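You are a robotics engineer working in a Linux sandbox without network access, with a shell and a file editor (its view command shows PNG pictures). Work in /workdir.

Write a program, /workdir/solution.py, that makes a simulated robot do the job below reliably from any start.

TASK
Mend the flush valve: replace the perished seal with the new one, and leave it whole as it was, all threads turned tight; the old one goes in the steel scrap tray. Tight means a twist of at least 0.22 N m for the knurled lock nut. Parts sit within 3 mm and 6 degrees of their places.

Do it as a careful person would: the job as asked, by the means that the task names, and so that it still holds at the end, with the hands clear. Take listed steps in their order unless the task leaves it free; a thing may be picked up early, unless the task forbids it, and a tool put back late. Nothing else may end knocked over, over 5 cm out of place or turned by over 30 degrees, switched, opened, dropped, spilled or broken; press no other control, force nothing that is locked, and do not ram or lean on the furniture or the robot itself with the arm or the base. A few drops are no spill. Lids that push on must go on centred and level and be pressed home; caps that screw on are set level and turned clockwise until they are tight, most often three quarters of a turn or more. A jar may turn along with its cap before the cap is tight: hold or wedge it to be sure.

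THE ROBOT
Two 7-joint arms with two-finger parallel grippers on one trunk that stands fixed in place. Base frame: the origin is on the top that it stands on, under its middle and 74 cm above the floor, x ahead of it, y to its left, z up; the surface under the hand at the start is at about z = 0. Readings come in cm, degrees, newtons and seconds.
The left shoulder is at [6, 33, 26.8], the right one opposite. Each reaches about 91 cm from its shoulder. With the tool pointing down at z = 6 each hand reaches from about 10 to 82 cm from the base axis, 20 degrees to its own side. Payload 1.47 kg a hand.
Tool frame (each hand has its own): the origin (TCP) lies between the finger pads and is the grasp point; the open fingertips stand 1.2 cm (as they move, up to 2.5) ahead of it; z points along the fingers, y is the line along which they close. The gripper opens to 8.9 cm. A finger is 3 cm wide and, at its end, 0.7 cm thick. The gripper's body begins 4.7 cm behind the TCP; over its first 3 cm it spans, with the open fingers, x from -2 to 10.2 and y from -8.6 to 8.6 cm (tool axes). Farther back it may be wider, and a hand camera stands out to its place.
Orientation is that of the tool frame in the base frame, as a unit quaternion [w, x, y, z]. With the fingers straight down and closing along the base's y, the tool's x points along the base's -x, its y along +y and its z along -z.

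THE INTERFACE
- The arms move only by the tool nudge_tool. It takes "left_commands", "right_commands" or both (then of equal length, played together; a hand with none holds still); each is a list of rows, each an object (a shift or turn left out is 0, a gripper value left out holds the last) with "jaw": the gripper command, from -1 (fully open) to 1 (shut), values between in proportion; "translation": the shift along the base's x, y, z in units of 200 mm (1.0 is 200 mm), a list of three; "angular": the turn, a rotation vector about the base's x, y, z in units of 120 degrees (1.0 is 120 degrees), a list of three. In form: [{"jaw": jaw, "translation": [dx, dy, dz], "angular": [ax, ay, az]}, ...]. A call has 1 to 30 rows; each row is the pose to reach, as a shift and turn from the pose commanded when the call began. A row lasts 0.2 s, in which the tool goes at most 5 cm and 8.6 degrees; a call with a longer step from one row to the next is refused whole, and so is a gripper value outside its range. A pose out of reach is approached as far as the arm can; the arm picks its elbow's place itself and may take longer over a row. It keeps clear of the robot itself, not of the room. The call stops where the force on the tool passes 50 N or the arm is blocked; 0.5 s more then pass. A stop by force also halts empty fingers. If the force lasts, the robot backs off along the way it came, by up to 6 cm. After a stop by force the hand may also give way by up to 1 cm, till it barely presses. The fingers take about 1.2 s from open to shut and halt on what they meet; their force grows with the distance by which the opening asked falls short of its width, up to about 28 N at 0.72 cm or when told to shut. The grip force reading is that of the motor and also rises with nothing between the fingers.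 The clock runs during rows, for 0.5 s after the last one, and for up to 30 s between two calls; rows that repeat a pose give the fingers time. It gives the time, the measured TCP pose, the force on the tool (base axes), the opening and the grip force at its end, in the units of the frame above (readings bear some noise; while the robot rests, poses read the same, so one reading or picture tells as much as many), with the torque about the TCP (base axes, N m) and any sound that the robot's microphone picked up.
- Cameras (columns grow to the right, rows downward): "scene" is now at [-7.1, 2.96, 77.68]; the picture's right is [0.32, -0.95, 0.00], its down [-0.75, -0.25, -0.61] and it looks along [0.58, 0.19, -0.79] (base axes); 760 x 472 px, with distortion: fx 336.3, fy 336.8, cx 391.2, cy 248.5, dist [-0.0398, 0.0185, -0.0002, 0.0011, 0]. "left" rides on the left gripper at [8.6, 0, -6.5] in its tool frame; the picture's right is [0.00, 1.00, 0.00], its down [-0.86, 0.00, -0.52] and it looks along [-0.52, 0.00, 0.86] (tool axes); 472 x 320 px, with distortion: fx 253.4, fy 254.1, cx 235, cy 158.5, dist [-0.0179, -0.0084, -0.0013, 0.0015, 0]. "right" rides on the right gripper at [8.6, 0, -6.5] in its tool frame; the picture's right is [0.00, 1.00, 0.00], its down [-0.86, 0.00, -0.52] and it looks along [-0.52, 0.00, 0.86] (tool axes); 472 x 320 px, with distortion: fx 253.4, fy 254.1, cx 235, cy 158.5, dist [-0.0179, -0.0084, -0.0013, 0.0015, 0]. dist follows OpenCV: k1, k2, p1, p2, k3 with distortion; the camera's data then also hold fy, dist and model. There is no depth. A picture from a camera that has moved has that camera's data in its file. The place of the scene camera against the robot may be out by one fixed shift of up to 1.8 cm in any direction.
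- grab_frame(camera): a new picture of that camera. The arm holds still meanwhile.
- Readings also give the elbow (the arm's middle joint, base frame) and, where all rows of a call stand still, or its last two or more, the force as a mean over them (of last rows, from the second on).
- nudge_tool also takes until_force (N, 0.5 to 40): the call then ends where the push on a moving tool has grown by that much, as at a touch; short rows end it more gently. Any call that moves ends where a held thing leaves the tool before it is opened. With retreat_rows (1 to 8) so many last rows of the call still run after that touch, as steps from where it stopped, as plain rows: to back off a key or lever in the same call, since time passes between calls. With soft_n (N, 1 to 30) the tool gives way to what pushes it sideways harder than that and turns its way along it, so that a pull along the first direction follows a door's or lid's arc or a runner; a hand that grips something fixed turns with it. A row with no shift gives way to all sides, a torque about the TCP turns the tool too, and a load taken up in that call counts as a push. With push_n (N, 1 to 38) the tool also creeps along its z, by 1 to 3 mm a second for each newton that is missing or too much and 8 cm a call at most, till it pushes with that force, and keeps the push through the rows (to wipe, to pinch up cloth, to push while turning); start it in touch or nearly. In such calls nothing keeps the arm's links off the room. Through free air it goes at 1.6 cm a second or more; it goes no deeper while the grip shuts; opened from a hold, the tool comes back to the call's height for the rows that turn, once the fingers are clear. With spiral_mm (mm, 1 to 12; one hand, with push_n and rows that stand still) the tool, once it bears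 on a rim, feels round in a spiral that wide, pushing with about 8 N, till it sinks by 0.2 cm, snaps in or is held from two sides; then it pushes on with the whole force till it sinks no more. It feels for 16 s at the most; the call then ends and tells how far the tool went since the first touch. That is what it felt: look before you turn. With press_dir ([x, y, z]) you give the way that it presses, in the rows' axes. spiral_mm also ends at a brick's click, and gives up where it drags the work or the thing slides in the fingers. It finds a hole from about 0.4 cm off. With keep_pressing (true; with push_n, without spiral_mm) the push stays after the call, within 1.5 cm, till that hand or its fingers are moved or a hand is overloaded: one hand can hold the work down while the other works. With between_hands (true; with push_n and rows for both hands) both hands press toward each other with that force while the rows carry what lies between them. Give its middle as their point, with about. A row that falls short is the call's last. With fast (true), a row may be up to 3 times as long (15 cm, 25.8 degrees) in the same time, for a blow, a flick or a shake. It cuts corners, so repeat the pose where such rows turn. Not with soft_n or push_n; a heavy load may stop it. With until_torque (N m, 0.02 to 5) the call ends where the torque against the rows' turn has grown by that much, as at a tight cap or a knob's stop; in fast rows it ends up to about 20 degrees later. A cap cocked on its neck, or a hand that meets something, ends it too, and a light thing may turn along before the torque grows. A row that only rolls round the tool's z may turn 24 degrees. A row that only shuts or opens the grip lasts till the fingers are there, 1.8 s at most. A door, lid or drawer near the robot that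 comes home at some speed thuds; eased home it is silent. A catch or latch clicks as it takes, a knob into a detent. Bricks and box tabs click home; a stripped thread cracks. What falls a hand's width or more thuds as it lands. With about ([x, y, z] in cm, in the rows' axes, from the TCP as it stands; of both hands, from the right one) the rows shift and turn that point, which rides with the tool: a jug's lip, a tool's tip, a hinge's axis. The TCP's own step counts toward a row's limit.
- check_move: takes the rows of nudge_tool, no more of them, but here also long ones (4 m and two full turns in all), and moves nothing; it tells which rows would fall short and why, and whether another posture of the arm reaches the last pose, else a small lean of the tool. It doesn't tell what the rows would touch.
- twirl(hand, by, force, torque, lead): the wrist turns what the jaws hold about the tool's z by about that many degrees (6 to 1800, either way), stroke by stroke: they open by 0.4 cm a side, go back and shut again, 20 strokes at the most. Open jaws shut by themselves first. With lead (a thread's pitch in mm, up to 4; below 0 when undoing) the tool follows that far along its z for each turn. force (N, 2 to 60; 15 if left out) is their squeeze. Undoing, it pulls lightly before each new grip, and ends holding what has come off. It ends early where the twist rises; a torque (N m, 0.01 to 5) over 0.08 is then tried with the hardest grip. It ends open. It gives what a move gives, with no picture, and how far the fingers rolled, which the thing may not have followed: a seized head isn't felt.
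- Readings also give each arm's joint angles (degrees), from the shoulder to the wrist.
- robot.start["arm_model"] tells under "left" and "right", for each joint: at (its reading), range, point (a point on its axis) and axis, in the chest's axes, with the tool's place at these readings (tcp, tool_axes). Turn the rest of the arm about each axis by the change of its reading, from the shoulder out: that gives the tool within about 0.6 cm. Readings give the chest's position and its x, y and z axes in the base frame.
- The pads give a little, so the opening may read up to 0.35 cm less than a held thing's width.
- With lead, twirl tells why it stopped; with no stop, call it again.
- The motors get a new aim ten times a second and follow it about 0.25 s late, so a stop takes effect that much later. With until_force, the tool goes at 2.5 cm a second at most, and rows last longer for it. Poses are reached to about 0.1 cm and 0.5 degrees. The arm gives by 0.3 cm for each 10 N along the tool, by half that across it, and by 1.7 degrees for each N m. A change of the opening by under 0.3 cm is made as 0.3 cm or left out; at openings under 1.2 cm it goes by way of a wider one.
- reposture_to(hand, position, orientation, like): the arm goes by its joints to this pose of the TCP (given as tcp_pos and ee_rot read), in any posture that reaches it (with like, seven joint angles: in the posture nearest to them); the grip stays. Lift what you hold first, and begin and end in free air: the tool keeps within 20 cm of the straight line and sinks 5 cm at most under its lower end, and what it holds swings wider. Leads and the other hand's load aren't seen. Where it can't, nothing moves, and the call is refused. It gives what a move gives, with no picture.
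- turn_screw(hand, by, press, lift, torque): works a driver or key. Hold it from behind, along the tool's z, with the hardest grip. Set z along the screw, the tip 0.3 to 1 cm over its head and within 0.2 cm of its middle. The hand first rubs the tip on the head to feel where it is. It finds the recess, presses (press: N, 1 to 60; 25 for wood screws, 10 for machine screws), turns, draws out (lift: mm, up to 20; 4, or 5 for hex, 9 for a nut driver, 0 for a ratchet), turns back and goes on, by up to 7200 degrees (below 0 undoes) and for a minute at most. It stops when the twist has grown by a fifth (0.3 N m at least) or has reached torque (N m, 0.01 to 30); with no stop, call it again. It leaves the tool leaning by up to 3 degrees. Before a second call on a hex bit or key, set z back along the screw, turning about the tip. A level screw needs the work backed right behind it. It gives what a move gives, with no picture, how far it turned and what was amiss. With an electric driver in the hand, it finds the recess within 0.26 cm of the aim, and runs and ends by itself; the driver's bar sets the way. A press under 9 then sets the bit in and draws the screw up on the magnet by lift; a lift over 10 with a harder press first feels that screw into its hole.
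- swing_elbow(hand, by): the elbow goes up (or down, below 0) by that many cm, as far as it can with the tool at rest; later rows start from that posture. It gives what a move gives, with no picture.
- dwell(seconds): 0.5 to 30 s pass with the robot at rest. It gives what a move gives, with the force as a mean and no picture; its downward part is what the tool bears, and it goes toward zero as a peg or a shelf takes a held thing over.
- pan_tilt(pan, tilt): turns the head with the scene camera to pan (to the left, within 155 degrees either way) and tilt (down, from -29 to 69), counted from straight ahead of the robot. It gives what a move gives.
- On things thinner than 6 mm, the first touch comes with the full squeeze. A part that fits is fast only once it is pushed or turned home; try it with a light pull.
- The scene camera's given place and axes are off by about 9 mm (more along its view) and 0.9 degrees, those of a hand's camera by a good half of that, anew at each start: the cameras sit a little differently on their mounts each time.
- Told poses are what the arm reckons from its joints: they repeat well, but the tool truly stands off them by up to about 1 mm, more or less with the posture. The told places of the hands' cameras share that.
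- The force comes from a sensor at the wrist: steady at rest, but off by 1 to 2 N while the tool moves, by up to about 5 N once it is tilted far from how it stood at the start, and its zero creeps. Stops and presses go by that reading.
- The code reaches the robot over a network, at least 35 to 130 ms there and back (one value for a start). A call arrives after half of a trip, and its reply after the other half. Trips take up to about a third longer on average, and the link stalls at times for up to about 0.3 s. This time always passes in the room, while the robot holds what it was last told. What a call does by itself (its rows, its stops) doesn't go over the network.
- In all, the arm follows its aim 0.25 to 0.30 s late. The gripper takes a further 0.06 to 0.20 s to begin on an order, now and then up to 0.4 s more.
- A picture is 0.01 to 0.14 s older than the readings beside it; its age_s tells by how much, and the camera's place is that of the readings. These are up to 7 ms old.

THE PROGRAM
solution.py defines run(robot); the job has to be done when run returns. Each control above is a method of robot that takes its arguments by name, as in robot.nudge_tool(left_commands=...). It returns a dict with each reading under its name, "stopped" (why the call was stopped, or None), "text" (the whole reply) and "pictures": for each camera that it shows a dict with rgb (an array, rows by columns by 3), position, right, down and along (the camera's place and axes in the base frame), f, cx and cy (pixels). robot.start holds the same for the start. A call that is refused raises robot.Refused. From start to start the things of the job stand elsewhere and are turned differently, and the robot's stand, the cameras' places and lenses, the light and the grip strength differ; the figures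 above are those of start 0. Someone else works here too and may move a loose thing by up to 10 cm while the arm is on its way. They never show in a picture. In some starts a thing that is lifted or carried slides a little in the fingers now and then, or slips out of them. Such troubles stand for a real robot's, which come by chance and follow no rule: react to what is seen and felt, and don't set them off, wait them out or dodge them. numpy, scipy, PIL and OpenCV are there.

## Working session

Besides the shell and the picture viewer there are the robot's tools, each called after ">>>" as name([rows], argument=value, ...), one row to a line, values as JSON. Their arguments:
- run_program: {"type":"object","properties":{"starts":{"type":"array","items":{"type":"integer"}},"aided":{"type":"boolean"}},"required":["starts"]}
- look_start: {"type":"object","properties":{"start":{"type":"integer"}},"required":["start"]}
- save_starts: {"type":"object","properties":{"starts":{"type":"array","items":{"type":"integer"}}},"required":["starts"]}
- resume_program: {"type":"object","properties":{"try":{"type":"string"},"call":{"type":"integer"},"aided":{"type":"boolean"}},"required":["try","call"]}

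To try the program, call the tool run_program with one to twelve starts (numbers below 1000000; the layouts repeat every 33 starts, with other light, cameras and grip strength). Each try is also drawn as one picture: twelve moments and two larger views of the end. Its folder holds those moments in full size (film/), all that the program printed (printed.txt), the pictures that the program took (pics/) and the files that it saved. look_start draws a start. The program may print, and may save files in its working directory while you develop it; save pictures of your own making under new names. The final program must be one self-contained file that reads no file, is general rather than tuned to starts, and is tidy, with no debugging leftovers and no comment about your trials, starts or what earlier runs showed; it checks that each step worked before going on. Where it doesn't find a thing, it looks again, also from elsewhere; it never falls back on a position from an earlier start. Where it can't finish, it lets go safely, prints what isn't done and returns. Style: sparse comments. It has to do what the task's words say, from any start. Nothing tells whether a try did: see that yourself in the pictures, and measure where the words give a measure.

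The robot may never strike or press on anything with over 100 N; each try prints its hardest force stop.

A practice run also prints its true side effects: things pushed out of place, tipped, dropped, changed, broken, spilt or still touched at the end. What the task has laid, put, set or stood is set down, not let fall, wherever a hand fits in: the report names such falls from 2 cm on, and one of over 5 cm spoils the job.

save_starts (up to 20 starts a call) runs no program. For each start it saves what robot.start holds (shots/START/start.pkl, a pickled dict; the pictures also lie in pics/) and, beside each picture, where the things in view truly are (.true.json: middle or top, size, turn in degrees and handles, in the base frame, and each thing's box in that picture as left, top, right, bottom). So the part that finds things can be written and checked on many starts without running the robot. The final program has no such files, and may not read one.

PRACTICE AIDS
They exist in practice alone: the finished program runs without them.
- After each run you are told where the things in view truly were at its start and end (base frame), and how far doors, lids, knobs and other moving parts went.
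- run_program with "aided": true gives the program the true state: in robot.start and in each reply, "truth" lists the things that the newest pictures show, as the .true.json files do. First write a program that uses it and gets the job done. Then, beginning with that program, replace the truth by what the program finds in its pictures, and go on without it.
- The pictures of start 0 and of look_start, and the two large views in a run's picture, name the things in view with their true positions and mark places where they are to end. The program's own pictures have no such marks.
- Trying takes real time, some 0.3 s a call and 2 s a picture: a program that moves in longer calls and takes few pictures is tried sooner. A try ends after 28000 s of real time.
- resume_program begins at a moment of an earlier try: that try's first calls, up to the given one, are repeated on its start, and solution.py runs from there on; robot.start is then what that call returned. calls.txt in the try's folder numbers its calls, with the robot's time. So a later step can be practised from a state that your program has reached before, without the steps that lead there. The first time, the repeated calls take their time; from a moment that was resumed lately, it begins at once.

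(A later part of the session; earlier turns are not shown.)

>>> run_program(starts=[84,74,139,81,53,73], aided=true)

```text
start 84: the program ran to its end; ended at 551 s after 363 calls; force stops 0; side effects: none; picture: runs/041_start84/film.png
truly, at the start (base frame, cm): flush valve base middle [7.3, -18.4, 8.1], turned -124.0 degrees; new seal middle [0.8, -54.0, 2.3], turned -98.0 degrees; valve housing middle [7.3, -18.4, 7.8], turned -124.0 degrees; knurled lock nut middle [7.3, -18.4, 15.2], turned -124.0 degrees; scrap top [11.9, 12.7, 0.4], turned -115.0 degrees; valve leaflet middle [41.3, -27.3, 13.3], turned -70.0 degrees; small t-shirt middle [37.8, -61.1, 3.2], its own corners (two of the hem, then the upper outer ends) [[29.9, -61.5, 0.1], [37.1, -60.7, 0.1], [42.7, -70.9, 0.1], [32.3, -53.4, 0.1]], the middle of its top edge [46.2, -63.3, 0.5], 21% lying open; purple towel middle [35.8, 17.2, 1.8], its own corners [[33.6, 24.0, 0.3], [26.6, 9.3, 0.3], [47.6, 7.5, 0.3], [35.6, 22.7, 4.8]], 32% lying open
truly, at the end (base frame, cm): flush valve base middle [8.2, -18.8, 8.1], turned -124.0 degrees; overflow tube middle [8.2, -18.8, 8.2], turned -130.0 degrees; valve float middle [8.2, -18.9, 6.0], turned -128.0 degrees; valve housing middle [8.2, -18.8, 7.8], turned -131.0 degrees; knurled lock nut middle [8.2, -18.8, 15.2], turned 155.0 degrees; perished seal middle [11.8, 12.6, 0.7], turned 105.0 degrees; scrap top [11.9, 12.8, 0.4], turned -115.0 degrees; purple towel middle [35.8, 17.2, 1.8], its own corners [[33.6, 24.0, 0.3], [26.6, 9.3, 0.3], [47.6, 7.5, 0.3], [35.6, 22.7, 4.8]], 32% lying open; valve leaflet middle [41.3, -27.3, 13.3], turned -70.0 degrees; steel scrap tray middle [11.9, 12.8, 1.4], turned -115.0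 degrees
The seal is replaced and the lock nut is tight.
calls 363 sim 550.5 real 1612

start 74: the program ran to its end; ended at 436 s after 261 calls; force stops 0; side effects: none; picture: runs/041_start74/film.png
truly, at the start (base frame, cm): flush valve base middle [39.5, 5.7, 8.1], turned 137.0 degrees; new seal middle [24.6, 28.1, 2.3], turned -166.0 degrees; overflow tube middle [39.5, 5.7, 8.2], turned 137.0 degrees; valve float middle [39.5, 5.7, 6.0], turned 137.0 degrees; valve housing middle [39.5, 5.7, 7.8], turned 137.0 degrees; knurled lock nut middle [39.5, 5.7, 15.2], turned 137.0 degrees; perished seal middle [39.5, 5.7, 3.5], turned 137.0 degrees; scrap top [82.5, 27.5, 0.4], turned -163.0 degrees; valve leaflet middle [57.6, -15.8, 13.3], turned 174.0 degrees; seal board middle [24.6, 28.1, 1.4], turned -166.0 degrees; small t-shirt middle [13.9, -12.8, 3.2], its own corners (two of the hem, then the upper outer ends) [[13.5, -4.9, 0.1], [14.3, -12.1, 0.1], [4.1, -17.7, 0.1], [21.6, -7.3, 0.1]], the middle of its top edge [11.7, -21.2, 0.5], 21% lying open
truly, at the end (base frame, cm): flush valve base middle [39.2, 5.8, 8.1], turned 145.0 degrees; new seal middle [39.2, 5.9, 3.5], turned -144.0 degrees; overflow tube middle [39.2, 5.9, 8.2], turned 141.0 degrees; valve float middle [39.2, 5.9, 6.0], turned 141.0 degrees; valve housing middle [39.2, 5.9, 7.8], turned 141.0 degrees; knurled lock nut middle [39.2, 5.8, 15.2], turned -122.0 degrees; valve leaflet middle [57.6, -15.8, 13.3], turned 174.0 degrees; seal board middle [24.6, 28.1, 1.4], turned -166.0 degrees; small t-shirt middle [13.9, -12.8, 3.2], its own corners (two of the hem, then the upper outer ends) [[13.5, -4.9, 0.1], [14.3, -12.1, 0.1], [4.1, -17.7, 0.1],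 [21.6, -7.3, 0.1]], the middle of its top edge [11.7, -21.2, 0.5], 21% lying open
The seal is replaced and the lock nut is tight.
calls 261 sim 435.6 real 1332

start 139: the program ran to its end; ended at 623 s after 406 calls; force stops 0; side effects: none; picture: runs/041_start139/film.png
truly, at the start (base frame, cm): flush valve base middle [3.0, -19.4, 8.1], turned -99.0 degrees; valve housing middle [3.0, -19.4, 7.8], turned -99.0 degrees; knurled lock nut middle [3.0, -19.4, 15.2], turned -99.0 degrees; scrap top [17.6, 6.4, 0.4], turned -76.0 degrees; valve leaflet middle [39.7, -27.4, 13.3], turned -93.0 degrees; small t-shirt middle [37.8, -61.1, 3.2], its own corners (two of the hem, then the upper outer ends) [[29.9, -61.5, 0.1], [37.1, -60.7, 0.1], [42.7, -70.9, 0.1], [32.3, -53.4, 0.1]], the middle of its top edge [46.2, -63.3, 0.5], 21% lying open; purple towel middle [35.8, 17.2, 1.8], its own corners [[33.6, 24.0, 0.3], [26.6, 9.3, 0.3], [47.6, 7.5, 0.3], [35.6, 22.7, 4.8]], 32% lying open; steel scrap tray middle [17.6, 6.4, 1.4], turned -76.0 degrees; seal board middle [9.2, -52.4, 1.4], turned -112.0 degrees
truly, at the end (base frame, cm): flush valve base middle [3.2, -19.7, 8.1], turned -100.0 degrees; valve housing middle [3.2, -19.8, 7.8], turned -100.0 degrees; knurled lock nut middle [3.2, -19.7, 15.2], turned 53.0 degrees; perished seal middle [17.7, 6.4, 0.7], turned 40.0 degrees; scrap top [17.6, 6.5, 0.4], turned -76.0 degrees; radiator bleed key middle [67.6, 19.5, 0.0], turned to -0.0 degrees (shut 0.0, open 90.0); steel scrap tray middle [17.6, 6.5, 1.4], turned -76.0 degrees; valve leaflet middle [39.7, -27.4, 13.3], turned -93.0 degrees; purple towel middle [35.8, 17.2, 1.8], its own corners [[33.6, 24.0, 0.3], [26.6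, 9.3, 0.3], [47.6, 7.5, 0.3], [35.6, 22.7, 4.8]], 32% lying open; seal board middle [9.2, -52.4, 1.4], turned -112.0 degrees
truly, parts that move: radiator bleed key turns from 0 (shut) to 90 (open) degrees: -0 at the start, -0 to -0 on the way, -0 at the end
The seal is replaced and the lock nut is tight.
calls 406 sim 622.6 real 1882

start 81: the program ran to its end; ended at 552 s after 368 calls; force stops 0; side effects: none; picture: runs/041_start81/film.png
truly, at the start (base frame, cm): flush valve base middle [21.1, -23.6, 8.1], turned -127.0 degrees; valve housing middle [21.1, -23.6, 7.8], turned -127.0 degrees; knurled lock nut middle [21.1, -23.6, 15.2], turned -127.0 degrees; perished seal middle [21.1, -23.6, 3.5], turned -127.0 degrees; scrap top [13.4, 10.4, 0.4], turned -68.0 degrees; small t-shirt middle [42.8, -56.1, 3.2], its own corners (two of the hem, then the upper outer ends) [[34.9, -56.5, 0.1], [42.1, -55.7, 0.1], [47.7, -65.9, 0.1], [37.3, -48.4, 0.1]], the middle of its top edge [51.2, -58.3, 0.5], 21% lying open; valve leaflet middle [46.1, -18.3, 13.3], turned -83.0 degrees; seal board middle [13.8, -51.9, 1.4], turned -119.0 degrees; purple towel middle [40.8, 22.3, 1.8], its own corners [[38.6, 29.0, 0.3], [31.6, 14.3, 0.3], [52.6, 12.5, 0.3], [40.6, 27.7, 4.8]], 32% lying open
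truly, at the end (base frame, cm): flush valve base middle [21.5, -24.4, 8.1], turned -124.0 degrees; new seal middle [21.4, -24.5, 3.5], turned 29.0 degrees; overflow tube middle [21.5, -24.4, 8.2], turned -137.0 degrees; valve float middle [21.5, -24.5, 6.0], turned -137.0 degrees; valve housing middle [21.5, -24.5, 7.8], turned -126.0 degrees; knurled lock nut middle [21.5, -24.4, 15.2], turned -115.0 degrees; perished seal middle [13.5, 10.4, 0.7], turned 90.0 degrees; scrap top [13.4, 10.5, 0.4], turned -68.0 degrees; valve leaflet middle [46.1, -18.3, 13.3], turned -83.0 degrees; purple towel middle [40.8, 22.3, 1.8], its own corners [[38.6, 29.0, 0.3], [31.6, 14.3, 0.3], [52.6, 12.5, 0.3], [40.6, 27.7, 4.8]], 32% lying open; radiator bleed key middle [72.6, 24.5, 0.0], turned to -0.0 degrees (shut 0.0, open 90.0); seal board middle [13.8, -51.9, 1.4], turned -119.0 degrees
truly, parts that move: radiator bleed key turns from 0 (shut) to 90 (open) degrees: -0 at the start, -0 to -0 on the way, -0 at the end
The seal is replaced and the lock nut is tight.
calls 368 sim 552.1 real 1618

start 53: the program ran to its end; ended at 446 s after 282 calls; force stops 0; side effects: none; picture: runs/041_start53/film.png
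truly, at the start (base frame, cm): flush valve base middle [23.9, -28.8, 8.1], turned -81.0 degrees; valve housing middle [23.9, -28.8, 7.8], turned -81.0 degrees; knurled lock nut middle [23.9, -28.8, 15.2], turned -81.0 degrees; perished seal middle [23.9, -28.8, 3.5], turned -81.0 degrees; scrap top [21.0, 8.5, 0.4], turned -84.0 degrees; small t-shirt middle [42.8, -56.1, 3.2], its own corners (two of the hem, then the upper outer ends) [[34.9, -56.5, 0.1], [42.1, -55.7, 0.1], [47.7, -65.9, 0.1], [37.3, -48.4, 0.1]], the middle of its top edge [51.2, -58.3, 0.5], 21% lying open; valve leaflet middle [47.2, -21.4, 13.3], turned -86.0 degrees; steel scrap tray middle [21.0, 8.5, 1.4], turned -84.0 degrees; purple towel middle [40.8, 22.3, 1.8], its own corners [[38.6, 29.0, 0.3], [31.6, 14.3, 0.3], [52.6, 12.5, 0.3], [40.6, 27.7, 4.8]], 32% lying open
truly, at the end (base frame, cm): flush valve base middle [23.6, -29.1, 8.1], turned -79.0 degrees; new seal middle [23.6, -29.1, 3.5], turned 92.0 degrees; overflow tube middle [23.6, -29.1, 8.2], turned -87.0 degrees; valve float middle [23.5, -29.2, 6.0], turned -85.0 degrees; valve housing middle [7.4, -3.3, 2.9], turned -33.0 degrees; knurled lock nut middle [24.2, -10.4, 0.8], turned 17.0 degrees; perished seal middle [21.1, 8.2, 0.7], turned -5.0 degrees; scrap top [21.0, 8.5, 0.4], turned -84.0 degrees; steel scrap tray middle [21.0, 8.5, 1.4], turned -84.0 degrees; purple towel middle [40.8, 22.3, 1.8], its own corners [[38.6, 29.0, 0.3], [31.6, 14.3, 0.3], [52.6, 12.5, 0.3], [40.6, 27.7, 4.8]], 32% lying open; radiator bleed key middle [72.6, 24.5, 0.0], turned to -0.0 degrees (shut 0.0, open 90.0)
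truly, parts that move: radiator bleed key turns from 0 (shut) to 90 (open) degrees: -0 at the start, -0 to -0 on the way, -0 at the end
Trying again: the housing slipped out of the fingers
Trying again: the housing lies where the hand can't take it
Trying again: the housing lies where the hand can't take it
Trying again: the housing lies where the hand can't take it
Trying again: the housing lies where the hand can't take it
Trying again: the housing lies where the hand can't take it
Trying again: the housing lies where the hand can't take it
Stopped: the housing lies where the hand can't take it
Not done: put on the housing; screw the lock nut on tight
calls 282 sim 446.2 real 1278

start 73: the program ran to its end; ended at 594 s after 420 calls; force stops 0; side effects: none; picture: runs/041_start73/film.png
truly, at the start (base frame, cm): flush valve base middle [3.0, -19.4, 8.1], turned -99.0 degrees; valve housing middle [3.0, -19.4, 7.8], turned -99.0 degrees; knurled lock nut middle [3.0, -19.4, 15.2], turned -99.0 degrees; scrap top [17.6, 6.4, 0.4], turned -76.0 degrees; small t-shirt middle [37.8, -61.1, 3.2], its own corners (two of the hem, then the upper outer ends) [[29.9, -61.5, 0.1], [37.1, -60.7, 0.1], [42.7, -70.9, 0.1], [32.3, -53.4, 0.1]], the middle of its top edge [46.2, -63.3, 0.5], 21% lying open; valve leaflet middle [39.7, -27.4, 13.3], turned -93.0 degrees; steel scrap tray middle [17.6, 6.4, 1.4], turned -76.0 degrees; purple towel middle [35.8, 17.2, 1.8], its own corners [[33.6, 24.0, 0.3], [26.6, 9.3, 0.3], [47.6, 7.5, 0.3], [35.6, 22.7, 4.8]], 32% lying open; seal board middle [9.2, -52.4, 1.4], turned -112.0 degrees
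truly, at the end (base frame, cm): flush valve base middle [3.0, -20.3, 8.1], turned -104.0 degrees; overflow tube middle [3.0, -20.3, 8.2], turned -92.0 degrees; valve float middle [3.0, -20.2, 6.0], turned -94.0 degrees; valve housing middle [2.9, -20.4, 7.8], turned -99.0 degrees; knurled lock nut middle [3.0, -20.3, 15.2], turned -51.0 degrees; perished seal middle [17.4, 6.1, 0.7], turned 121.0 degrees; scrap top [17.6, 6.5, 0.4], turned -76.0 degrees; purple towel middle [35.8, 17.2, 1.8], its own corners [[33.6, 24.0, 0.3], [26.6, 9.3, 0.3], [47.6, 7.5, 0.3], [35.6, 22.7, 4.8]], 32% lying open; steel scrap tray middle [17.6, 6.5, 1.4], turned -76.0 degrees; valve leaflet middle [39.7, -27.4, 13.3], turned -93.0 degrees; seal board middle [9.2, -52.4, 1.4], turned -112.0 degrees
The seal is replaced and the lock nut is tight.
calls 420 sim 594.3 real 1808
```

View /workdir/runs/041_start53/film.png

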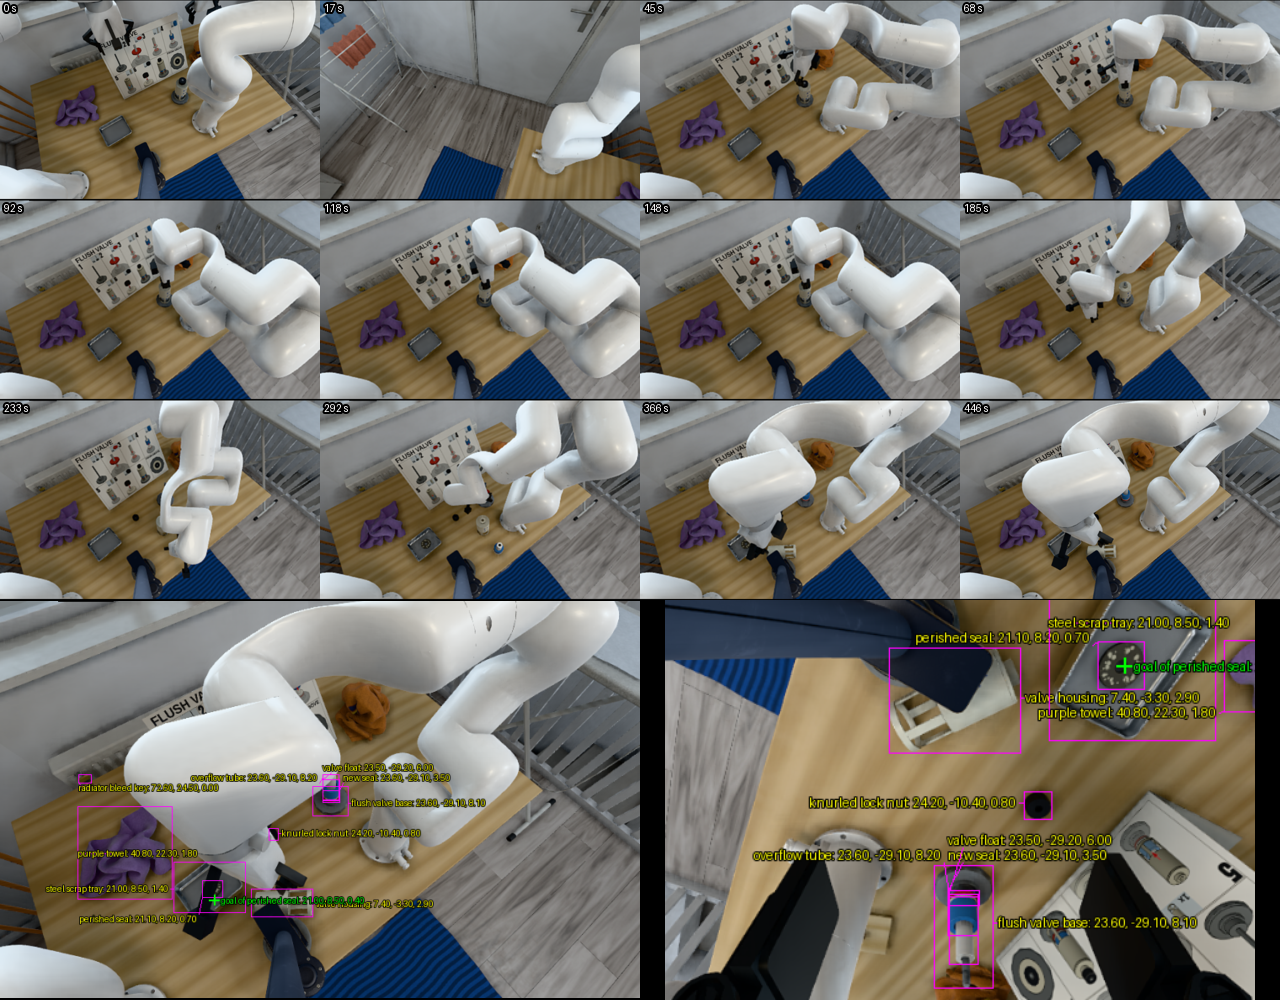

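```bash
cd /workdir && tail -75 runs/041_start53/log.txt | cut -c1-240
```

```text
223 t=336.1 take.move R p[10.66 -17.74 16.70] az-120 F[-0.6 -0.1 -0.2] Mz0.020 w7.72
224 t=338.6 take.close_in.lower.go_to_height.move R p[10.62 -17.76 11.96] az-120 F[-0.5 0.1 -0.2] Mz0.020 w7.72
225 t=339.6 take.close_in.lower.go_to_height.move R p[10.63 -17.77 10.94] az-120 F[-0.2 0.0 -0.1] Mz0.010 w7.72
226 t=341.6 take.close_in.shut_on.grip R p[10.63 -17.77 10.95] az-120 F[-0.4 0.1 0.1] Mz0.020 w5.76
227 t=343.8 take.lift.go_to_height.move R p[10.62 -17.72 28.86] az-120 F[-0.1 0.3 -1.0] Mz0.010 w5.76
      TRUE hous[10.5, -17.9, 24.5]/-93.0
228 t=345.6 refit.stand_over_part.stand_over.enter.travel R p[13.48 -23.81 29.58] az-110 F[-0.1 -0.1 -0.3] Mz0.000 w2.69 q[50 -72 1 151 0 105 -20] >> heard: thud | stopped (right hand): the held thing left the tool; the commanded pose is no
      TRUE hous[17.9, -12.0, 3.3]/146.0/tilt87 nut[24.1, -10.4, 0.8]/17.0
229 t=347.6 recover.grip R p[13.46 -23.78 29.49] az-110 F[-0.3 -0.2 -0.1] Mz0.000 w7.75
      TRUE hous[7.4, -3.3, 2.9]/-33.0/tilt90 nut[24.2, -10.4, 0.8]/17.0
230 t=348.4 recover.go_to_height.move R p[13.46 -23.75 29.93] az-110 F[-0.5 -0.4 -0.1] Mz0.010 w7.75
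231 t=349.6 recover.grip R p[13.45 -23.76 29.94] az-110 F[-0.6 0.0 -0.2] Mz0.010 w8.84
232 t=350.9 recover.hunt.scout.travel R p[22.92 -16.02 38.03] az-135 F[-0.5 -0.2 -0.5] Mz0.000 w8.87 q[44 -55 1 137 1 87 -1]
233 t=350.9 recover.hunt.scout.look right
    * sightings [(0.72, [6.7, -4.0, 2.9, 74.0, -53.1]), (0.55, [8.1, -3.8, 2.9, -87.7, 30.3]), (0.4, [-11.2, -24.4, 2.9, 102.7, -20.7])]
234 t=357.0 cpu=2.4 recover.hunt.close_views.enter.travel R p[6.69 -3.98 22.22] az120 F[-0.4 0.1 0.0] Mz0.010 w8.84 q[84 -36 4 150 2 66 146]
235 t=357.0 recover.hunt.close_views.look right
236 t=359.7 recover.hunt.close_views.enter.travel R p[6.72 -3.99 22.21] az-150 F[-0.3 0.3 -0.4] Mz0.000 w8.87 q[86 -36 2 150 1 66 57]
237 t=359.7 recover.hunt.close_views.look right
    * fit_part (0.87, [7.39, -3.4, 2.96, -75.08, 50.51], -2.3)
238 t=365.9 cpu=5.2 recover.go_to_height.move R p[6.69 -4.03 29.98] az-150 F[-0.3 0.1 -0.4] Mz0.000 w8.84
239 t=366.8 recover.grip R p[6.70 -4.00 30.00] az-150 F[-0.2 0.0 -0.2] Mz0.000 w8.87
240 t=368.2 recover.hunt.scout.travel R p[12.21 -9.83 38.03] az-135 F[-0.4 0.1 -0.5] Mz-0.010 w8.84 q[83 -54 -0 136 -8 89 38]
241 t=368.2 recover.hunt.scout.look right
    * sightings [(0.69, [7.5, -3.5, 2.9, -70.4, 58.2]), (0.51, [10.4, -2.3, 6.6, 0.0, 0.0]), (0.46, [9.6, 0.0, 2.9, 91.2, -35.8])]
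242 t=372.4 cpu=2.4 recover.hunt.close_views.enter.travel R p[7.53 -3.58 22.14] az180 F[-0.4 -0.1 -0.1] Mz0.010 w8.84 q[83 -35 3 149 2 66 86]
243 t=372.4 recover.hunt.close_views.look right
244 t=375.0 recover.hunt.close_views.enter.travel R p[12.64 4.29 28.14] az-100 F[-0.5 -0.2 -0.4] Mz-0.020 w8.87 q[81 -32 -1 142 1 54 -1]
245 t=376.5 recover.hunt.close_views.enter.travel R p[7.51 -3.55 22.24] az-60 F[-0.1 0.2 -0.3] Mz0.000 w8.87 q[85 -35 2 149 1 66 -34]
246 t=376.5 recover.hunt.close_views.look right
    * fit_part (0.88, [7.36, -3.41, 3.02, -74.88, 50.45], -2.3)
247 t=382.2 cpu=4.7 recover.go_to_height.move R p[7.50 -3.53 30.09] az-60 F[0.0 0.0 -0.2] Mz0.000 w8.87
248 t=383.1 recover.grip R p[7.50 -3.52 30.04] az-60 F[-0.1 0.0 -0.6] Mz0.000 w8.84
249 t=384.5 recover.hunt.scout.travel R p[12.16 -9.85 37.98] az-90 F[-0.2 0.1 -0.4] Mz-0.010 w8.87 q[69 -55 1 137 5 87 -20]
250 t=384.5 recover.hunt.scout.look right
    * sightings [(0.58, [6.9, -4.4, 2.9, 70.9, -55.3]), (0.57, [7.6, -4.0, 2.9, -92.8, 35.7]), (0.51, [9.6, -0.1, 2.9, 71.0, -58.3])]
251 t=391.0 cpu=2.4 recover.hunt.close_views.enter.travel R p[6.89 -4.44 22.16] az120 F[-0.2 -0.4 -0.4] Mz0.000 w8.84 q[84 -37 4 151 2 67 146]
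252 t=391.0 recover.hunt.close_views.look right
253 t=393.6 recover.hunt.close_views.enter.travel R p[6.89 -4.47 22.21] az-150 F[-0.2 0.0 -0.3] Mz0.000 w8.87 q[86 -37 2 150 2 67 57]
254 t=393.6 recover.hunt.close_views.look right
    * fit_part (0.87, [7.4, -3.4, 3.01, -74.99, 50.43], -2.3)
255 t=400.1 cpu=5.5 recover.go_to_height.move R p[6.84 -4.46 30.03] az-150 F[0.0 0.1 -0.4] Mz0.000 w8.84
256 t=400.9 recover.grip R p[6.85 -4.45 30.01] az-150 F[-0.1 0.0 -0.6] Mz0.000 w8.84
257 t=402.3 recover.hunt.scout.travel R p[12.21 -9.85 38.02] az-135 F[-0.5 -0.2 -0.6] Mz-0.010 w8.84 q[83 -54 -1 136 -8 89 37]
258 t=402.3 recover.hunt.scout.look right
    * sightings [(0.68, [7.6, -3.6, 2.9, -70.7, 58.9]), (0.64, [7.0, -4.2, 2.9, 71.0, -59.9]), (0.51, [10.6, -2.4, 6.6, 0.0, 0.0])]
259 t=405.8 cpu=1.8 recover.hunt.close_views.enter.travel R p[7.61 -3.58 22.22] az180 F[-0.4 0.0 -0.1] Mz0.000 w8.84 q[83 -35 3 149 2 66 85]
260 t=405.8 recover.hunt.close_views.look right
261 t=407.0 recover.hunt.close_views.enter.travel R p[11.92 -7.88 24.14] az-177 F[-0.3 0.0 -0.3] Mz0.000 w8.84 q[72 -47 5 153 2 71 71]
262 t=409.9 recover.hunt.close_views.enter.travel R p[7.59 -3.64 22.17] az-60 F[0.0 0.4 -0.4] Mz0.000 w8.84 q[86 -35 1 149 1 66 -34]
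263 t=409.9 recover.hunt.close_views.look right
    * fit_part (0.87, [7.34, -3.4, 2.98, -75.09, 50.47], -2.3)
264 t=415.5 cpu=4.5 recover.go_to_height.move R p[7.55 -3.67 30.01] az-60 F[-0.3 -0.4 -0.4] Mz0.000 w8.84
265 t=416.3 recover.grip R p[7.56 -3.66 30.01] az-60 F[-0.2 -0.3 -0.4] Mz0.000 w8.84
266 t=417.6 recover.hunt.scout.travel R p[12.26 -9.86 38.06] az-90 F[-0.4 0.1 -0.2] Mz-0.010 w8.87 q[69 -55 1 137 5 87 -20]
267 t=417.6 recover.hunt.scout.look right
    * sightings [(0.55, [7.6, -3.8, 2.9, -85.2, 32.2]), (0.49, [10.2, -0.7, 6.6, 0.0, 0.0]), (0.45, [9.7, -0.1, 2.9, 94.0, -34.1])]
268 t=421.1 cpu=2.3 recover.hunt.close_views.enter.travel R p[7.56 -3.79 22.17] az-60 F[0.0 0.2 -0.1] Mz0.000 w8.84 q[85 -35 2 149 1 66 -34]
269 t=421.1 recover.hunt.close_views.look right
270 t=423.1 recover.hunt.close_views.enter.travel R p[11.01 2.85 39.27] az-111 F[-0.6 0.0 0.2] Mz-0.040 w8.87 q[81 -42 6 135 -9 62 18]
271 t=425.2 recover.hunt.close_views.enter.travel R p[7.63 -3.81 22.12] az180 F[-0.3 0.1 -0.2] Mz0.000 w8.84 q[83 -36 3 150 2 66 85]
272 t=425.2 recover.hunt.close_views.look right
    * fit_part (0.88, [7.35, -3.41, 2.9, -75.12, 50.79], -2.3)
273 t=431.3 cpu=5.0 recover.go_to_height.move R p[7.62 -3.76 30.02] az180 F[-0.2 0.4 0.1] Mz0.000 w8.84
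274 t=432.1 recover.grip R p[7.62 -3.77 30.01] az180 F[-0.4 0.1 -0.2] Mz0.000 w8.84
275 t=433.4 recover.hunt.scout.travel R p[12.28 -9.85 37.98] az-180 F[-0.5 0.4 -0.3] Mz-0.010 w8.87 q[84 -47 2 131 -10 95 84]
276 t=433.4 recover.hunt.scout.look right
    * sightings [(0.87, [7.3, -3.2, 2.9, -74.3, 52.9]), (0.65, [6.8, -4.0, 2.9, 74.4, -52.3]), (0.54, [9.9, 0.2, 2.9, 73.1, -59.9])]
277 t=437.2 cpu=2.4 recover.hunt.close_views.enter.travel R p[7.23 -3.26 22.13] az150 F[-0.4 0.1 0.0] Mz0.010 w8.84 q[84 -34 4 149 2 66 116]
278 t=437.2 recover.hunt.close_views.look right
279 t=440.2 recover.hunt.close_views.enter.travel R p[13.16 -6.81 21.87] az-121 F[-0.4 0.1 -0.2] Mz0.010 w8.84 q[88 -33 -18 146 0 75 13]
280 t=441.9 recover.hunt.close_views.enter.travel R p[7.24 -3.23 22.16] az-60 F[-0.5 -0.1 -0.5] Mz0.000 w8.84 q[86 -34 2 149 1 66 -33]
281 t=441.9 recover.hunt.close_views.look right
    * fit_part (0.52, [7.25, -3.63, 3.55, -88.63, 61.8], -2.3)
282 t=446.2 cpu=3.3 withdraw.go_to_height.move R p[7.26 -3.22 29.97] az-60 F[-0.1 0.0 -0.5] Mz0.000 w8.84
```

```bash
cd /workdir && cat dev/at.py; cat src/b_arm.py; ls runs/041_start53/pics | tail -24
```

```text
import os; os.environ['OMP_NUM_THREADS']=os.environ['OPENBLAS_NUM_THREADS']='1'
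import pickle,sys,types,io,contextlib
def job_at(folder,n,source=None):
    "replays n calls of a run offline; gives (job, module namespace)"
    g={'__name__':'sol'}; exec(open(source or folder+'/solution.py').read().split('\nimport pickle')[0],g)
    start,rec=pickle.load(open(folder+'/replay.pkl','rb'))
    class Stop(BaseException): pass
    class R:
        class Refused(Exception): pass
        k=0
        def __getattr__(s,name):
            def call(**kw):
                if s.k>=n: raise Stop
                nm,_,rep=rec[s.k]; assert nm==name,(s.k,nm,name); s.k+=1
                if isinstance(rep,str): raise s.Refused(rep)
                return rep
            return call
    r=R(); r.start=start; j=g['Job'](r)
    try: j.mend()
    except Stop: pass
    return j,g
def why(g,self,keys,azimuths,opening,skip=(),spin=None):
    np=g['np']; norm=g['norm']; heading=g['heading']; hand_axes=g['hand_axes']; sphere_gap=g['sphere_gap']; MAST=g['MAST']
    spin=np.eye(3) if spin is None else spin
    arm, azimuths = self.arms[self.hand], np.asarray(azimuths, float)
    keys = np.array([[*point, behind, pitch] for point, behind, _, pitch in keys]); steps = [keys[0]]
    for a, b in zip(keys, keys[1:]):
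        count = int(np.ceil(max(norm(b[:4] - a[:4]) / 4.5, abs(b[4] - a[4]) / 12, 1))); steps += list(np.linspace(a, b, count + 1)[1:])
    index, q = self.reach(steps[0][:3] - steps[0][3] * heading(azimuths), spin@hand_axes(azimuths, steps[0][4]))
    if not len(index): print('unreachable'); return
    azimuths, postures, good = azimuths[index], [q], np.ones(len(q), bool)
    for step in steps[1:]:
        q, reached = arm.solve(q, step[:3] - step[3] * heading(azimuths), spin@hand_axes(azimuths, step[4]), 6)
        good &= reached & (np.abs(q - postures[-1]).max(1) < 35) & (q[:, 3] > 25); postures.append(q)
    q=np.stack(postures,1); sp=arm.spheres(q,opening); mv=sp[...,5:,:]
    G={'low':8*(mv[...,:-4,2]-mv[...,:-4,3]).min(-1),'over':28-(self.room.beyond(mv)+mv[...,3]).max(-1),'room':self.room.gap(mv[...,3:,:]).min(-1)-1,
       'lim':np.minimum(q-arm.low,arm.high-q).min(-1)-4,'mast':sphere_gap(mv,MAST)-1.2,'self':sphere_gap(sp[...,17:,:],sp[...,:9,:])-.8,'other':sphere_gap(mv,self.body(self.other()))-3}
    for t in self.things:
        if t not in skip: G[t.name]=t.gap(mv).min(-1)-.8
    seen=set()
    for i in np.argsort(azimuths,kind='stable'):
        if azimuths[i] in seen: continue
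        seen.add(azimuths[i])
        print(azimuths[i],'ok' if good[i] else 'NOREACH',q[i,-1].round(),{k:round(float(v[i].min()),1) for k,v in G.items() if v[i].min()<0.5})


# Link number, then x, y, z from the shoulder with the right arm straight up, then radius.
LINKS = np.array([
    (0, 0, 0, -26, 6.5), (0, -8, 0, -24, 2.5), (0, 0, 0, -18, 5), (1, 0, 0, -9, 5), (1, 0, -1, 0, 5.8),
    (2, 0, 8, 0, 5.5), (2, 0, 8, 7, 5), (2, 0, 4, 12, 5), (2, 0, 0, 16, 5), (3, 0, 0, 22, 5), (3, 5.2, 1, 29.3, 5.5),
    (4, 5.2, -8, 29.3, 5.5), (4, -2.5, -8, 32, 5), (4, -2.5, -2, 36, 5), (4, -2.5, 0, 42, 4.6), (5, -2.5, 0, 48, 4.6),
    (5, -2.5, -4, 55, 4.6), (5, -2.5, -6, 63.5, 4.6), (6, -2.5, 0, 63.5, 4.6), (6, -10.1, 0, 62, 4.8),
    (6, -10.1, 0, 69, 4.6)], float)
MAST = np.array([(0, 0, 2, 5.5), (4.5, 0, 9, 3.2), (-1, 0, 9, 3.6), (-8, 0, 9, 4)]
                + [(1.8 - 0.245 * z, 0, z, 2.2) for z in range(13, 72, 3)], float)
FINGER_CORNER = 1.5


def tip_ahead(opening):
    return np.sqrt(5.5 ** 2 - (opening / 2 - 0.9) ** 2) - 3.0


def finger_depth(opening, pitch):
    return tip_ahead(opening) * np.sin(np.radians(pitch)) + FINGER_CORNER * abs(np.cos(np.radians(pitch)))


def hand_spheres(opening):
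    """The hand in its tool frame; the last four spheres are the fingers."""
    half, tip = opening / 2, tip_ahead(opening)
    body = [(0, 0, -13, 4.3), (8.9, 0, -7.8, 2.0), (5.5, 0, -10.5, 1.5), (-4.2, 0, -9.6, 2.4), (0, 0, -6.5, 2.2)]
    sides = [(2.5, -8.5, 3.2), (3.2 + 0.55 * half, -4.5, 2.2),
             (half + 1.8, tip - 4.2, 1.7), (half + 0.4, tip - 1.4, 1.6)]
    return np.array(body + [(0, s * y, z, r) for y, z, r in sides for s in (-1, 1)], float)


def finger_hulls(opening):
    half, tip = opening / 2 - 0.15, tip_ahead(opening) + 0.2
    profile = [(half, tip), (half + 1.4, tip), (half, -3.5), (half + 3.0, tip - 3.2), (half + 6.5, -3.5)]
    return [np.array([(x, side * y, z) for y, z in profile for x in (-1.7, 1.7)]) for side in (-1, 1)]


class Kinematics:
    """One arm as a chain of turns about the axes of its straight-up posture."""

    def __init__(self, start, hand):
        model = start["arm_model"][hand]
        chest, origin = np.array(start["chest axes"]).T, np.array(start["chest position"])
        points = np.array(model["point"]) @ chest.T + origin
        axes = np.array(model["axis"]) @ chest.T
        axes /= norm(axes)[:, None]
        tcp, tool = chest @ model["tcp"] + origin, chest @ np.array(model["tool_axes"]).T
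        for i in range(6, -1, -1):
            r = turn(-model["at"][i] * axes[i])
            points[i + 1:] = (points[i + 1:] - points[i]) @ r.T + points[i]
            axes[i + 1:] = axes[i + 1:] @ r.T
            tcp, tool = r @ (tcp - points[i]) + points[i], r @ tool
        self.points, self.axes, self.tcp = points, axes, tcp
        self.tool = Rotation.from_matrix(tool).as_matrix()
        self.low, self.high = np.array(model["range"]).T
        self.shoulder, self.side = points[0], float(np.sign(axes[0, 2]))
        self.cross = np.array([np.cross(np.eye(3), a) for a in axes])

    def frames(self, q):
        angle = np.radians(q)[..., None, None]
        steps = np.eye(3) + np.sin(angle) * self.cross + (1 - np.cos(angle)) * (self.cross @ self.cross)
        shifts = self.points - (steps @ self.points[:, :, None])[..., 0]
        rs = np.empty(q.shape[:-1] + (8, 3, 3))
        ts = np.zeros(q.shape[:-1] + (8, 3))
        rs[..., 0, :, :] = np.eye(3)
        for i in range(7):
            r = rs[..., i, :, :]
            rs[..., i + 1, :, :] = r @ steps[..., i, :, :]
            ts[..., i + 1, :] = ts[..., i, :] + (r @ shifts[..., i, :, None])[..., 0]
        return rs, ts

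    def pose(self, q):
        rs, ts = self.frames(np.asarray(q, float))
        return rs[..., 7, :, :] @ self.tcp + ts[..., 7, :], rs[..., 7, :, :] @ self.tool

    def levers(self, q):
        """TCP, tool axes, and for each joint how its turn shifts and turns the tool."""
        rs, ts = self.frames(q)
        tcp = rs[:, 7] @ self.tcp + ts[:, 7]
        axes = (rs[:, :7] @ self.axes[:, :, None])[..., 0]
        points = (rs[:, :7] @ self.points[:, :, None])[..., 0] + ts[:, :7]
        return tcp, rs[:, 7] @ self.tool, np.cross(axes, tcp[:, None] - points), axes

    def give(self, q):
        """How far the downward hand yields for each newton on it: the joints' share and its own."""
        shifts = self.levers(q[None])[2][0]
        return 1.24e-5 * shifts.T @ shifts + np.diag([0.017, 0.017, 0.026])

    def solve(self, q, p, r, rounds=25, swivel=None):
        """Damped least squares from postures q to poses (p, r); swivel is the third joint's wanted angle."""
        q = np.array(q, float)
        for k in range(rounds + 1):
            tcp, tool, shifts, axes = self.levers(q)
            error = np.hstack([(p - tcp) / 30, np.radians(turn_between(tool, r))])
            if k == rounds or (swivel is None and np.abs(error).max() < 1e-3):
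                return q, norm(error) < 5e-3
            jac = np.concatenate([shifts / 30, axes], -1).transpose(0, 2, 1)
            if swivel is not None:
                jac = np.concatenate([jac, np.broadcast_to(np.eye(7)[2], (len(q), 1, 7))], 1)
                error = np.hstack([error, np.radians(swivel - q[:, 2])[:, None]])
            gram = jac @ jac.transpose(0, 2, 1) + 1e-3 * np.eye(jac.shape[1])
            step = (jac.transpose(0, 2, 1) @ np.linalg.solve(gram, error[..., None]))[..., 0]
            step *= np.minimum(1, 0.5 / (np.abs(step).max(1, keepdims=True) + 1e-9))
            q += np.degrees(step)
            q[:, :6] = np.clip(q[:, :6], self.low[:6], self.high[:6])

    def spheres(self, q, opening):
        """Spheres (x, y, z, radius) that cover the arm's links and then the hand."""
        rs, ts = self.frames(np.asarray(q, float))
        link = LINKS[:, 0].astype(int)
        local = np.vstack([self.shoulder + LINKS[:, 1:4] * [1, self.side, 1],
                           self.tcp + hand_spheres(opening)[:, :3] @ self.tool.T])
        link = np.concatenate([link, np.full(len(local) - len(link), 7)])
        centres = (rs[..., link, :, :] @ local[:, :, None])[..., 0] + ts[..., link, :]
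        radii = np.concatenate([LINKS[:, 4], hand_spheres(opening)[:, 3]])
        return np.concatenate([centres, np.broadcast_to(radii[:, None], centres.shape[:-1] + (1,))], -1)
287_right.json
287_right.png
290_right.json
290_right.png
292_right.json
292_right.png
296_right.json
296_right.png
298_right.json
298_right.png
301_right.json
301_right.png
306_right.json
306_right.png
308_right.json
308_right.png
311_right.json
311_right.png
315_right.json
315_right.png
317_right.json
317_right.png
321_right.json
321_right.png
```

```bash
cd /workdir && cat src/d_room.py src/g_seek.py
```

```text
class Thing:
    def __init__(self, name, shape, place=None):
        self.name, self.shape, self.place = name, shape, place
        self.just_found = self.cornered = False

    @property
    def top(self):
        return max(c[2] for c in self.shape)

    @property
    def bottom(self):
        return min(c[1] for c in self.shape)

    @property
    def radius(self):
        return max(c[0] for c in self.shape)

    def gap(self, spheres):
        """Room between the spheres and the thing, leaving out its flat foot."""
        out, gaps = norm(spheres[..., :2] - self.place), np.full(spheres.shape[:-1], 100.0)
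        for r, _, z1, _ in self.shape:
            if z1 > 1.3:
                gaps = np.minimum(gaps, np.hypot(np.maximum(out - r, 0), np.maximum(spheres[..., 2] - z1, 0)))
        return gaps - spheres[..., 3]


class Tray(Thing):
    yaw = 0.0

    def beyond(self, points):
        """Level distance from the walls, below 0 inside them."""
        offsets = np.abs((points[..., :2] - self.place) @ turn(self.yaw * UP)[:2, :2]) - TRAY[:2]
        return norm(np.maximum(offsets, 0)) + np.minimum(offsets.max(-1), 0)

    def gap(self, spheres):
        return np.hypot(self.beyond(spheres), np.maximum(spheres[..., 2] - TRAY[2], 0)) - spheres[..., 3] + 0.4


class Part(Thing):
    """A piece of the valve; the pads take it at the height middle, with the hand at one of the pitches."""

    def __init__(self, name, seated, width, middle, pitches):
        super().__init__(name, standing(seated))
        self.seated, self.seat, self.length = seated, min(c[1] for c in seated), self.top
        self.width, self.middle, self.pitches = width, middle, pitches
        self.thin = self.length < 1
        self.spread = width + (1.3 if self.thin else 2.0)
        self.azimuth = self.azimuth_at_valve = self.onward = None
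        self.facing = np.zeros(3)
        self.guises = [standing(seated, -self.length / 2)]
        self.grasp(pitches[0])

    def grasp(self, pitch, flush=False):
        """Sets the TCP hold above the underside and behind the axis; flush fingers end level with the underside."""
        sine, cosine = np.sin(np.radians(pitch)), np.cos(np.radians(pitch))
        self.pitch, self.flush = pitch, flush
        self.hold, self.behind = self.middle + 1.25 * sine, 1.25 * cosine
        if flush:
            self.hold = finger_depth(self.width, pitch)
            self.behind = tip_ahead(self.width) * cosine - FINGER_CORNER * np.clip(4 * cosine, -1, 1) * sine

    def in_tool(self, points):
        return (points - [-self.behind, 0, self.hold]) @ hand_axes(0.0, self.pitch)

    def spheres(self):
        rows = [(z, r) for r, z0, z1, _ in standing(self.seated)
                for z in np.arange(min(z0 + r / 2, z1), z1 + 0.01, 2.5)]
        heights, radii = np.array(rows).T
        return np.column_stack([self.in_tool(heights[:, None] * UP), radii + 0.2])

    def hulls(self):
        return [self.in_tool(corners) for corners in hulls_of(standing(self.seated))]


def disc(radius):
    line = np.arange(-int(radius), int(radius) + 1)
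    return np.hypot(*np.meshgrid(line, line)) <= radius


class Room:
    """The table's outline, and a height map of all on it that the hand cameras haven't seen to be bare top."""

    CELL, LAYERS = 1.5, 19

    def __init__(self):
        self.cells = np.stack(np.meshgrid(np.arange(-81, 120, self.CELL), np.arange(-120, 120, self.CELL),
                                          indexing="ij"), -1)
        self.wood = np.zeros(self.cells.shape[:2], bool)
        self.looked = np.zeros_like(self.wood)
        self.known = np.zeros_like(self.wood)
        self.empty = np.zeros(self.wood.shape + (self.LAYERS,), bool)
        self.centre, self.sides, self.half = np.zeros(2), np.eye(2), np.array([30.0, 45.0])
        self.back, self.distance, self.bare, self.bulky = np.zeros(2), None, None, None

    def floor_points(self, mask):
        return np.column_stack([self.cells[mask], np.zeros(mask.sum())])

    def outline(self, views):
        everywhere, covered = np.ones_like(self.wood), np.zeros_like(self.wood)
        for view in views:
            index, seen = view.pixels(self.floor_points(everywhere))
            self.wood |= (view.classes["wood"][index] & seen).reshape(self.wood.shape)
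            covered |= seen.reshape(self.wood.shape)
        labels, count = ndimage.label(ndimage.binary_dilation(ndimage.binary_opening(self.wood, disc(2)), disc(3)))
        near = np.bincount(labels[norm(self.cells) < 45], minlength=count + 1)[1:]
        if not near.any():
            raise Failed("the table top can't be seen")
        top = self.wood & (labels == near.argmax() + 1)
        centre, size, angle = cv2.minAreaRect(self.cells[top].astype(np.float32))
        self.centre, self.half, self.sides = np.array(centre), np.array(size) / 2, turn(angle * UP)[:2, :2]
        # A wall may stand close behind the long side where the bulky things are kept.
        across = self.sides[:, self.half.argmin()]
        clutter = self.cells[covered & ~self.wood & (self.beyond(self.cells) < -3)]
        self.back = across * np.sign(((clutter - self.centre) @ across).sum())

    def beyond(self, points):
        return (np.abs((points[..., :2] - self.centre) @ self.sides) - self.half).max(-1)

    def carve(self, view, valve):
        todo = (self.beyond(self.cells) < 4) & ~self.empty.all(-1)
        points = self.floor_points(todo)[:, None] + np.arange(self.LAYERS)[:, None] * self.CELL * UP
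        index, seen = view.pixels(points)
        rays = view.eye() - points
        seen &= rays[..., 2] > 0.5 * norm(rays)
        wood = cv2.morphologyEx(view.classes["wood"].astype(np.uint8), cv2.MORPH_OPEN, np.ones((5, 5), np.uint8))
        self.empty[todo] |= seen & (wood[index] > 0)
        seen, rays = seen[:, 0], rays[:, 0]
        if valve.place is not None:
            seen &= cast(valve.shape, view.eye() - at(valve.place, 0), -rays, -1.5)[1] < 0
        self.looked[todo] |= seen & (rays[:, 2] > 0.7 * norm(rays))

    def explain(self, place, radius):
        self.known |= norm(self.cells - place[:2]) < radius

    def unclear(self):
        return (self.beyond(self.cells) < -2) & ~self.empty[..., 0] & ~self.known

    def settle(self):
        unclear = self.unclear()
        cores = ndimage.binary_opening(unclear & self.looked, disc(1.5)) | ndimage.binary_opening(unclear, disc(4))
        solid = unclear & ndimage.binary_dilation(cores, disc(2))
        solid |= ndimage.binary_closing(solid, disc(2)) & ~self.known
        layers = np.where(self.empty.all(-1), 0, self.LAYERS - np.argmin(self.empty[..., ::-1], -1))
        height = layers * (solid | (self.beyond(self.cells) > 12))
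        self.distance = self.CELL * (ndimage.distance_transform_edt(
            np.arange(self.LAYERS + 8) >= height[..., None]).astype(np.float32) - 0.5)
        self.bare = self.CELL * ndimage.distance_transform_edt(self.empty[..., 0] & ~solid)
        self.bulky = ndimage.binary_erosion(solid & self.looked, disc(2))

    def is_open(self, places):
        index = np.rint((places - self.cells[0, 0]) / self.CELL).astype(int).clip(0, np.array(self.bulky.shape) - 1)
        return (self.beyond(places) < 1) & ~self.bulky[tuple(index.T)]

    def gap(self, spheres):
        index = (spheres[..., :3] - at(self.cells[0, 0], self.CELL / 2)) / self.CELL
        above = self.CELL * np.maximum(index[..., 2] - self.distance.shape[2] + 1, 0)
        things = ndimage.map_coordinates(self.distance, np.moveaxis(index, -1, 0), order=1, mode="nearest") + above
        wall = self.half.min() + 11 - (spheres[..., :2] - self.centre) @ self.back
        return np.minimum(things, wall) - spheres[..., 3]


class Seeker(Survey):
    """Measures things from close by, and looks for those that have been moved or have fallen."""

    def open_places(self, thing, centre, reach, step):
        places = grid_around(centre, reach, step)
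        free = self.room.is_open(places)
        taken = [(foot[:2], foot[3] + 1) for foot in self.footings()]
        taken += [(t.place, min(t.radius, 2.9) + 1) for t in self.things if t not in (thing, self.board, self.tray)]
        for place, radius in taken:
            free &= norm(places - place) > radius
        return places[free]

    def others(self, thing):
        return [t for t in self.things if t is not thing and t is not self.board]

    def in_tray(self, poses):
        return self.tray.beyond(poses) < 0

    def locate(self, thing, view=None, reach=13.0):
        """Looks for a standing thing around its last known place and measures where it stands."""
        view = view or self.look()
        if thing is self.tray:
            score, place, yaw = view.find_tray(self.open_places(thing, thing.place, reach, 0.6), self.room)
            if score > 0.7:
                thing.place, self.tray.yaw = place, yaw
            return score > 0.7
        view.expect(self.others(thing))
        poses = poses_at(self.open_places(thing, thing.place, reach, 0.4))
        best = least = 0.55 if view.mount.any() else 0.42
        for colour, sharpness, pose in matches(view, thing.shape, poses, 3):
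            if colour * sharpness > best:
                best, thing.place = colour * sharpness, pose[:2]
        return best > least

    def face(self, place):
        x, y, z = at(place, 0) - self.robot.start["pictures"]["scene"]["position"]
        tilt = np.degrees(np.arctan2(-z, np.hypot(x, y)))
        self.call("pan_tilt", pan=float(np.clip(np.degrees(np.arctan2(y, x)), -150, 150)), tilt=float(min(tilt, 68)))

    def scout(self, near, count):
        """Yields views of the table from high up, first those that show most around the place."""
        points = poses_at(self.open_places(None, near, 50, 3.0))[:, :3]
        points = np.vstack([points, at(near, 0) + ring(2, 8, 8)])
        weights = np.exp(-norm(points[:, :2] - near) / 9)
        postures = self.high_postures(102.0, AROUND[::3])
        for _ in range(count):
            for option in sorted(self.lookouts(postures, points, weights), key=lambda o: -o[0])[:8]:
                postures = postures[np.abs(postures - option[3]).max(1) > 1]
                if self.travel(option[3]):
                    view = self.look()
                    weights[view.pixels(points[:, None] + ring(4, 2, 6))[1].all(1)] *= 0.08
                    yield view
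                    break

    def close_views(self, place, top):
        views, azimuths = [], AROUND[::2]
        for _ in range(2):
            for above, behind, pitch in ((9, 0, 90), (18, 0, 90), (12, 6, 65), (20, 12, 60)):
                way = self.enter(self.ways([(at(place, top + above), behind, 0.0, pitch)], azimuths, self.opening()))
                if way:
                    views.append(self.look())
                    azimuths = azimuths[np.abs(wrap(azimuths - way.azimuth)) > (80 if pitch == 90 else 50)]
                    break
        return views

    def search(self, thing):
        for view in self.scout(thing.place, 6):
            if self.locate(thing, view, 24.0):
                thing.just_found = True
                return
        raise Setback(f"the {thing.name} can't be found")

    def resting_poses(self, part, centre, reach):
        """Sets of poses: standing on the table, lying on it, sitting on the rod, hanging on it."""
        half, places = part.length / 2, self.open_places(part, centre, reach, 0.6 if part.length < 2 else 1.0)
        kinds = [poses_at(places, half)]
        if not part.thin:
            azimuths = range(0, 180, 30) if half < 1 else range(0, 360, 20)
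            kinds.append(np.vstack([poses_at(places, part.radius, 90 * heading(a)[:2]) for a in azimuths]))
        for poses in kinds:
            poses[:, 2] += TRAY_FLOOR * self.in_tray(poses) + BOARD_TOP * (norm(poses[:, :2] - self.board.place) < 5.8)
        if part.seated is not OLD_SEAL and norm(self.valve.place - centre) < reach:
            heights = np.arange(part.seat, ROD_TOP + 0.5, 0.5) + half
            kinds.append(np.array([poses_at(self.valve.place, z) for z in heights]))
            if half > 1:
                scatter = self.random.uniform(-1, 1, (12000, 5)) * [6, 6, 6, 70, 70]
                kinds.append(poses_at(self.valve.place, 13) + scatter)
        return kinds

    def sightings(self, part, view):
        """Poses in which the part may show in the picture, the likeliest first."""
        found = []
        for poses in self.resting_poses(part, part.place, 45.0):
            found += [(colour * sharpness - 0.003 * norm(pose[:2] - part.place), pose) for colour, sharpness, pose
                      in matches(view, part.guises[0], poses[view.pixels(poses[:, :3])[1]], 6)]
        return sorted(found, key=lambda sighting: -sighting[0])

    def fit_part(self, part, views, centre):
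        """The pose of the part's middle that best explains the views: (score, pose, guise)."""
        first, trials, fits = part.guises[0], [], [(0.0, None, None)]
        for poses in self.resting_poses(part, centre, 10.0):
            for rank, rest in enumerate(peaks(poses, likeness(views, first, poses), 0.4, 4)):
                level = not rest[3:].any()
                trials.append((first, views[0].snap(first, rest, 1.2), [0, 1] if level else [0, 1, 3, 4]))
                starts = [(first, rest)] if level or rank or part.length < 4 else variants(part.guises, rest)
                if len(views) > 1:
                    trials += [(shape, fit_colours(views, shape, pose, self.random), [0, 1, 2, 3, 4])
                               for shape, pose in starts]
                else:
                    trials += [(shape, pose, [0, 1, 3, 4]) for shape, pose in starts[1:]]
        for shape, pose, free in trials:
            pose, sharpness = fit_edges(views, shape, pose, free, (8, 5, 3, 2))
            fits.append((sharpness * likeness(views, shape, pose[None])[0] + 0.05 * (len(free) == 2), pose, shape))
        return best_of(fits)

    def hunt(self, part, least):
        """Looks for a part that may stand, lie or lean anywhere; gives its pose, or None, and its guise."""
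        dismissed = []
        for view in self.scout(part.place, 8):
            view.expect(self.others(part))
            guesses = [(score, pose) for score, pose in self.sightings(part, view)
                       if score > 0.4 and sum(norm(pose[:2] - place) < 4 for place in dismissed) < 2]
            for first_score, guess in guesses[:1]:
                size = np.hypot(part.radius, part.length / 2)
                self.things.append(Thing(part.name, [(size, 0.0, max(guess[2] + size, part.length), None)], guess[:2]))
                views = self.close_views(guess, self.things[-1].top)
                self.things.pop()
                for close in views:
                    close.expect(self.others(part))
                score, pose, guise = self.fit_part(part, views, guess[:2]) if views else (0, None, None)
                # The tray's walls hide much of what has fallen into it.
                boxed = score and self.in_tray(pose) and norm(part.place - self.tray.place) < 16
                if score > (0.45 if boxed else least):
                    return pose, guise
                # Beside a tall thing the close views may be poorer than the first one.
                if first_score > 0.87:
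                    return guess, part.guises[0]
                dismissed.append(guess[:2])
        return None, None
```

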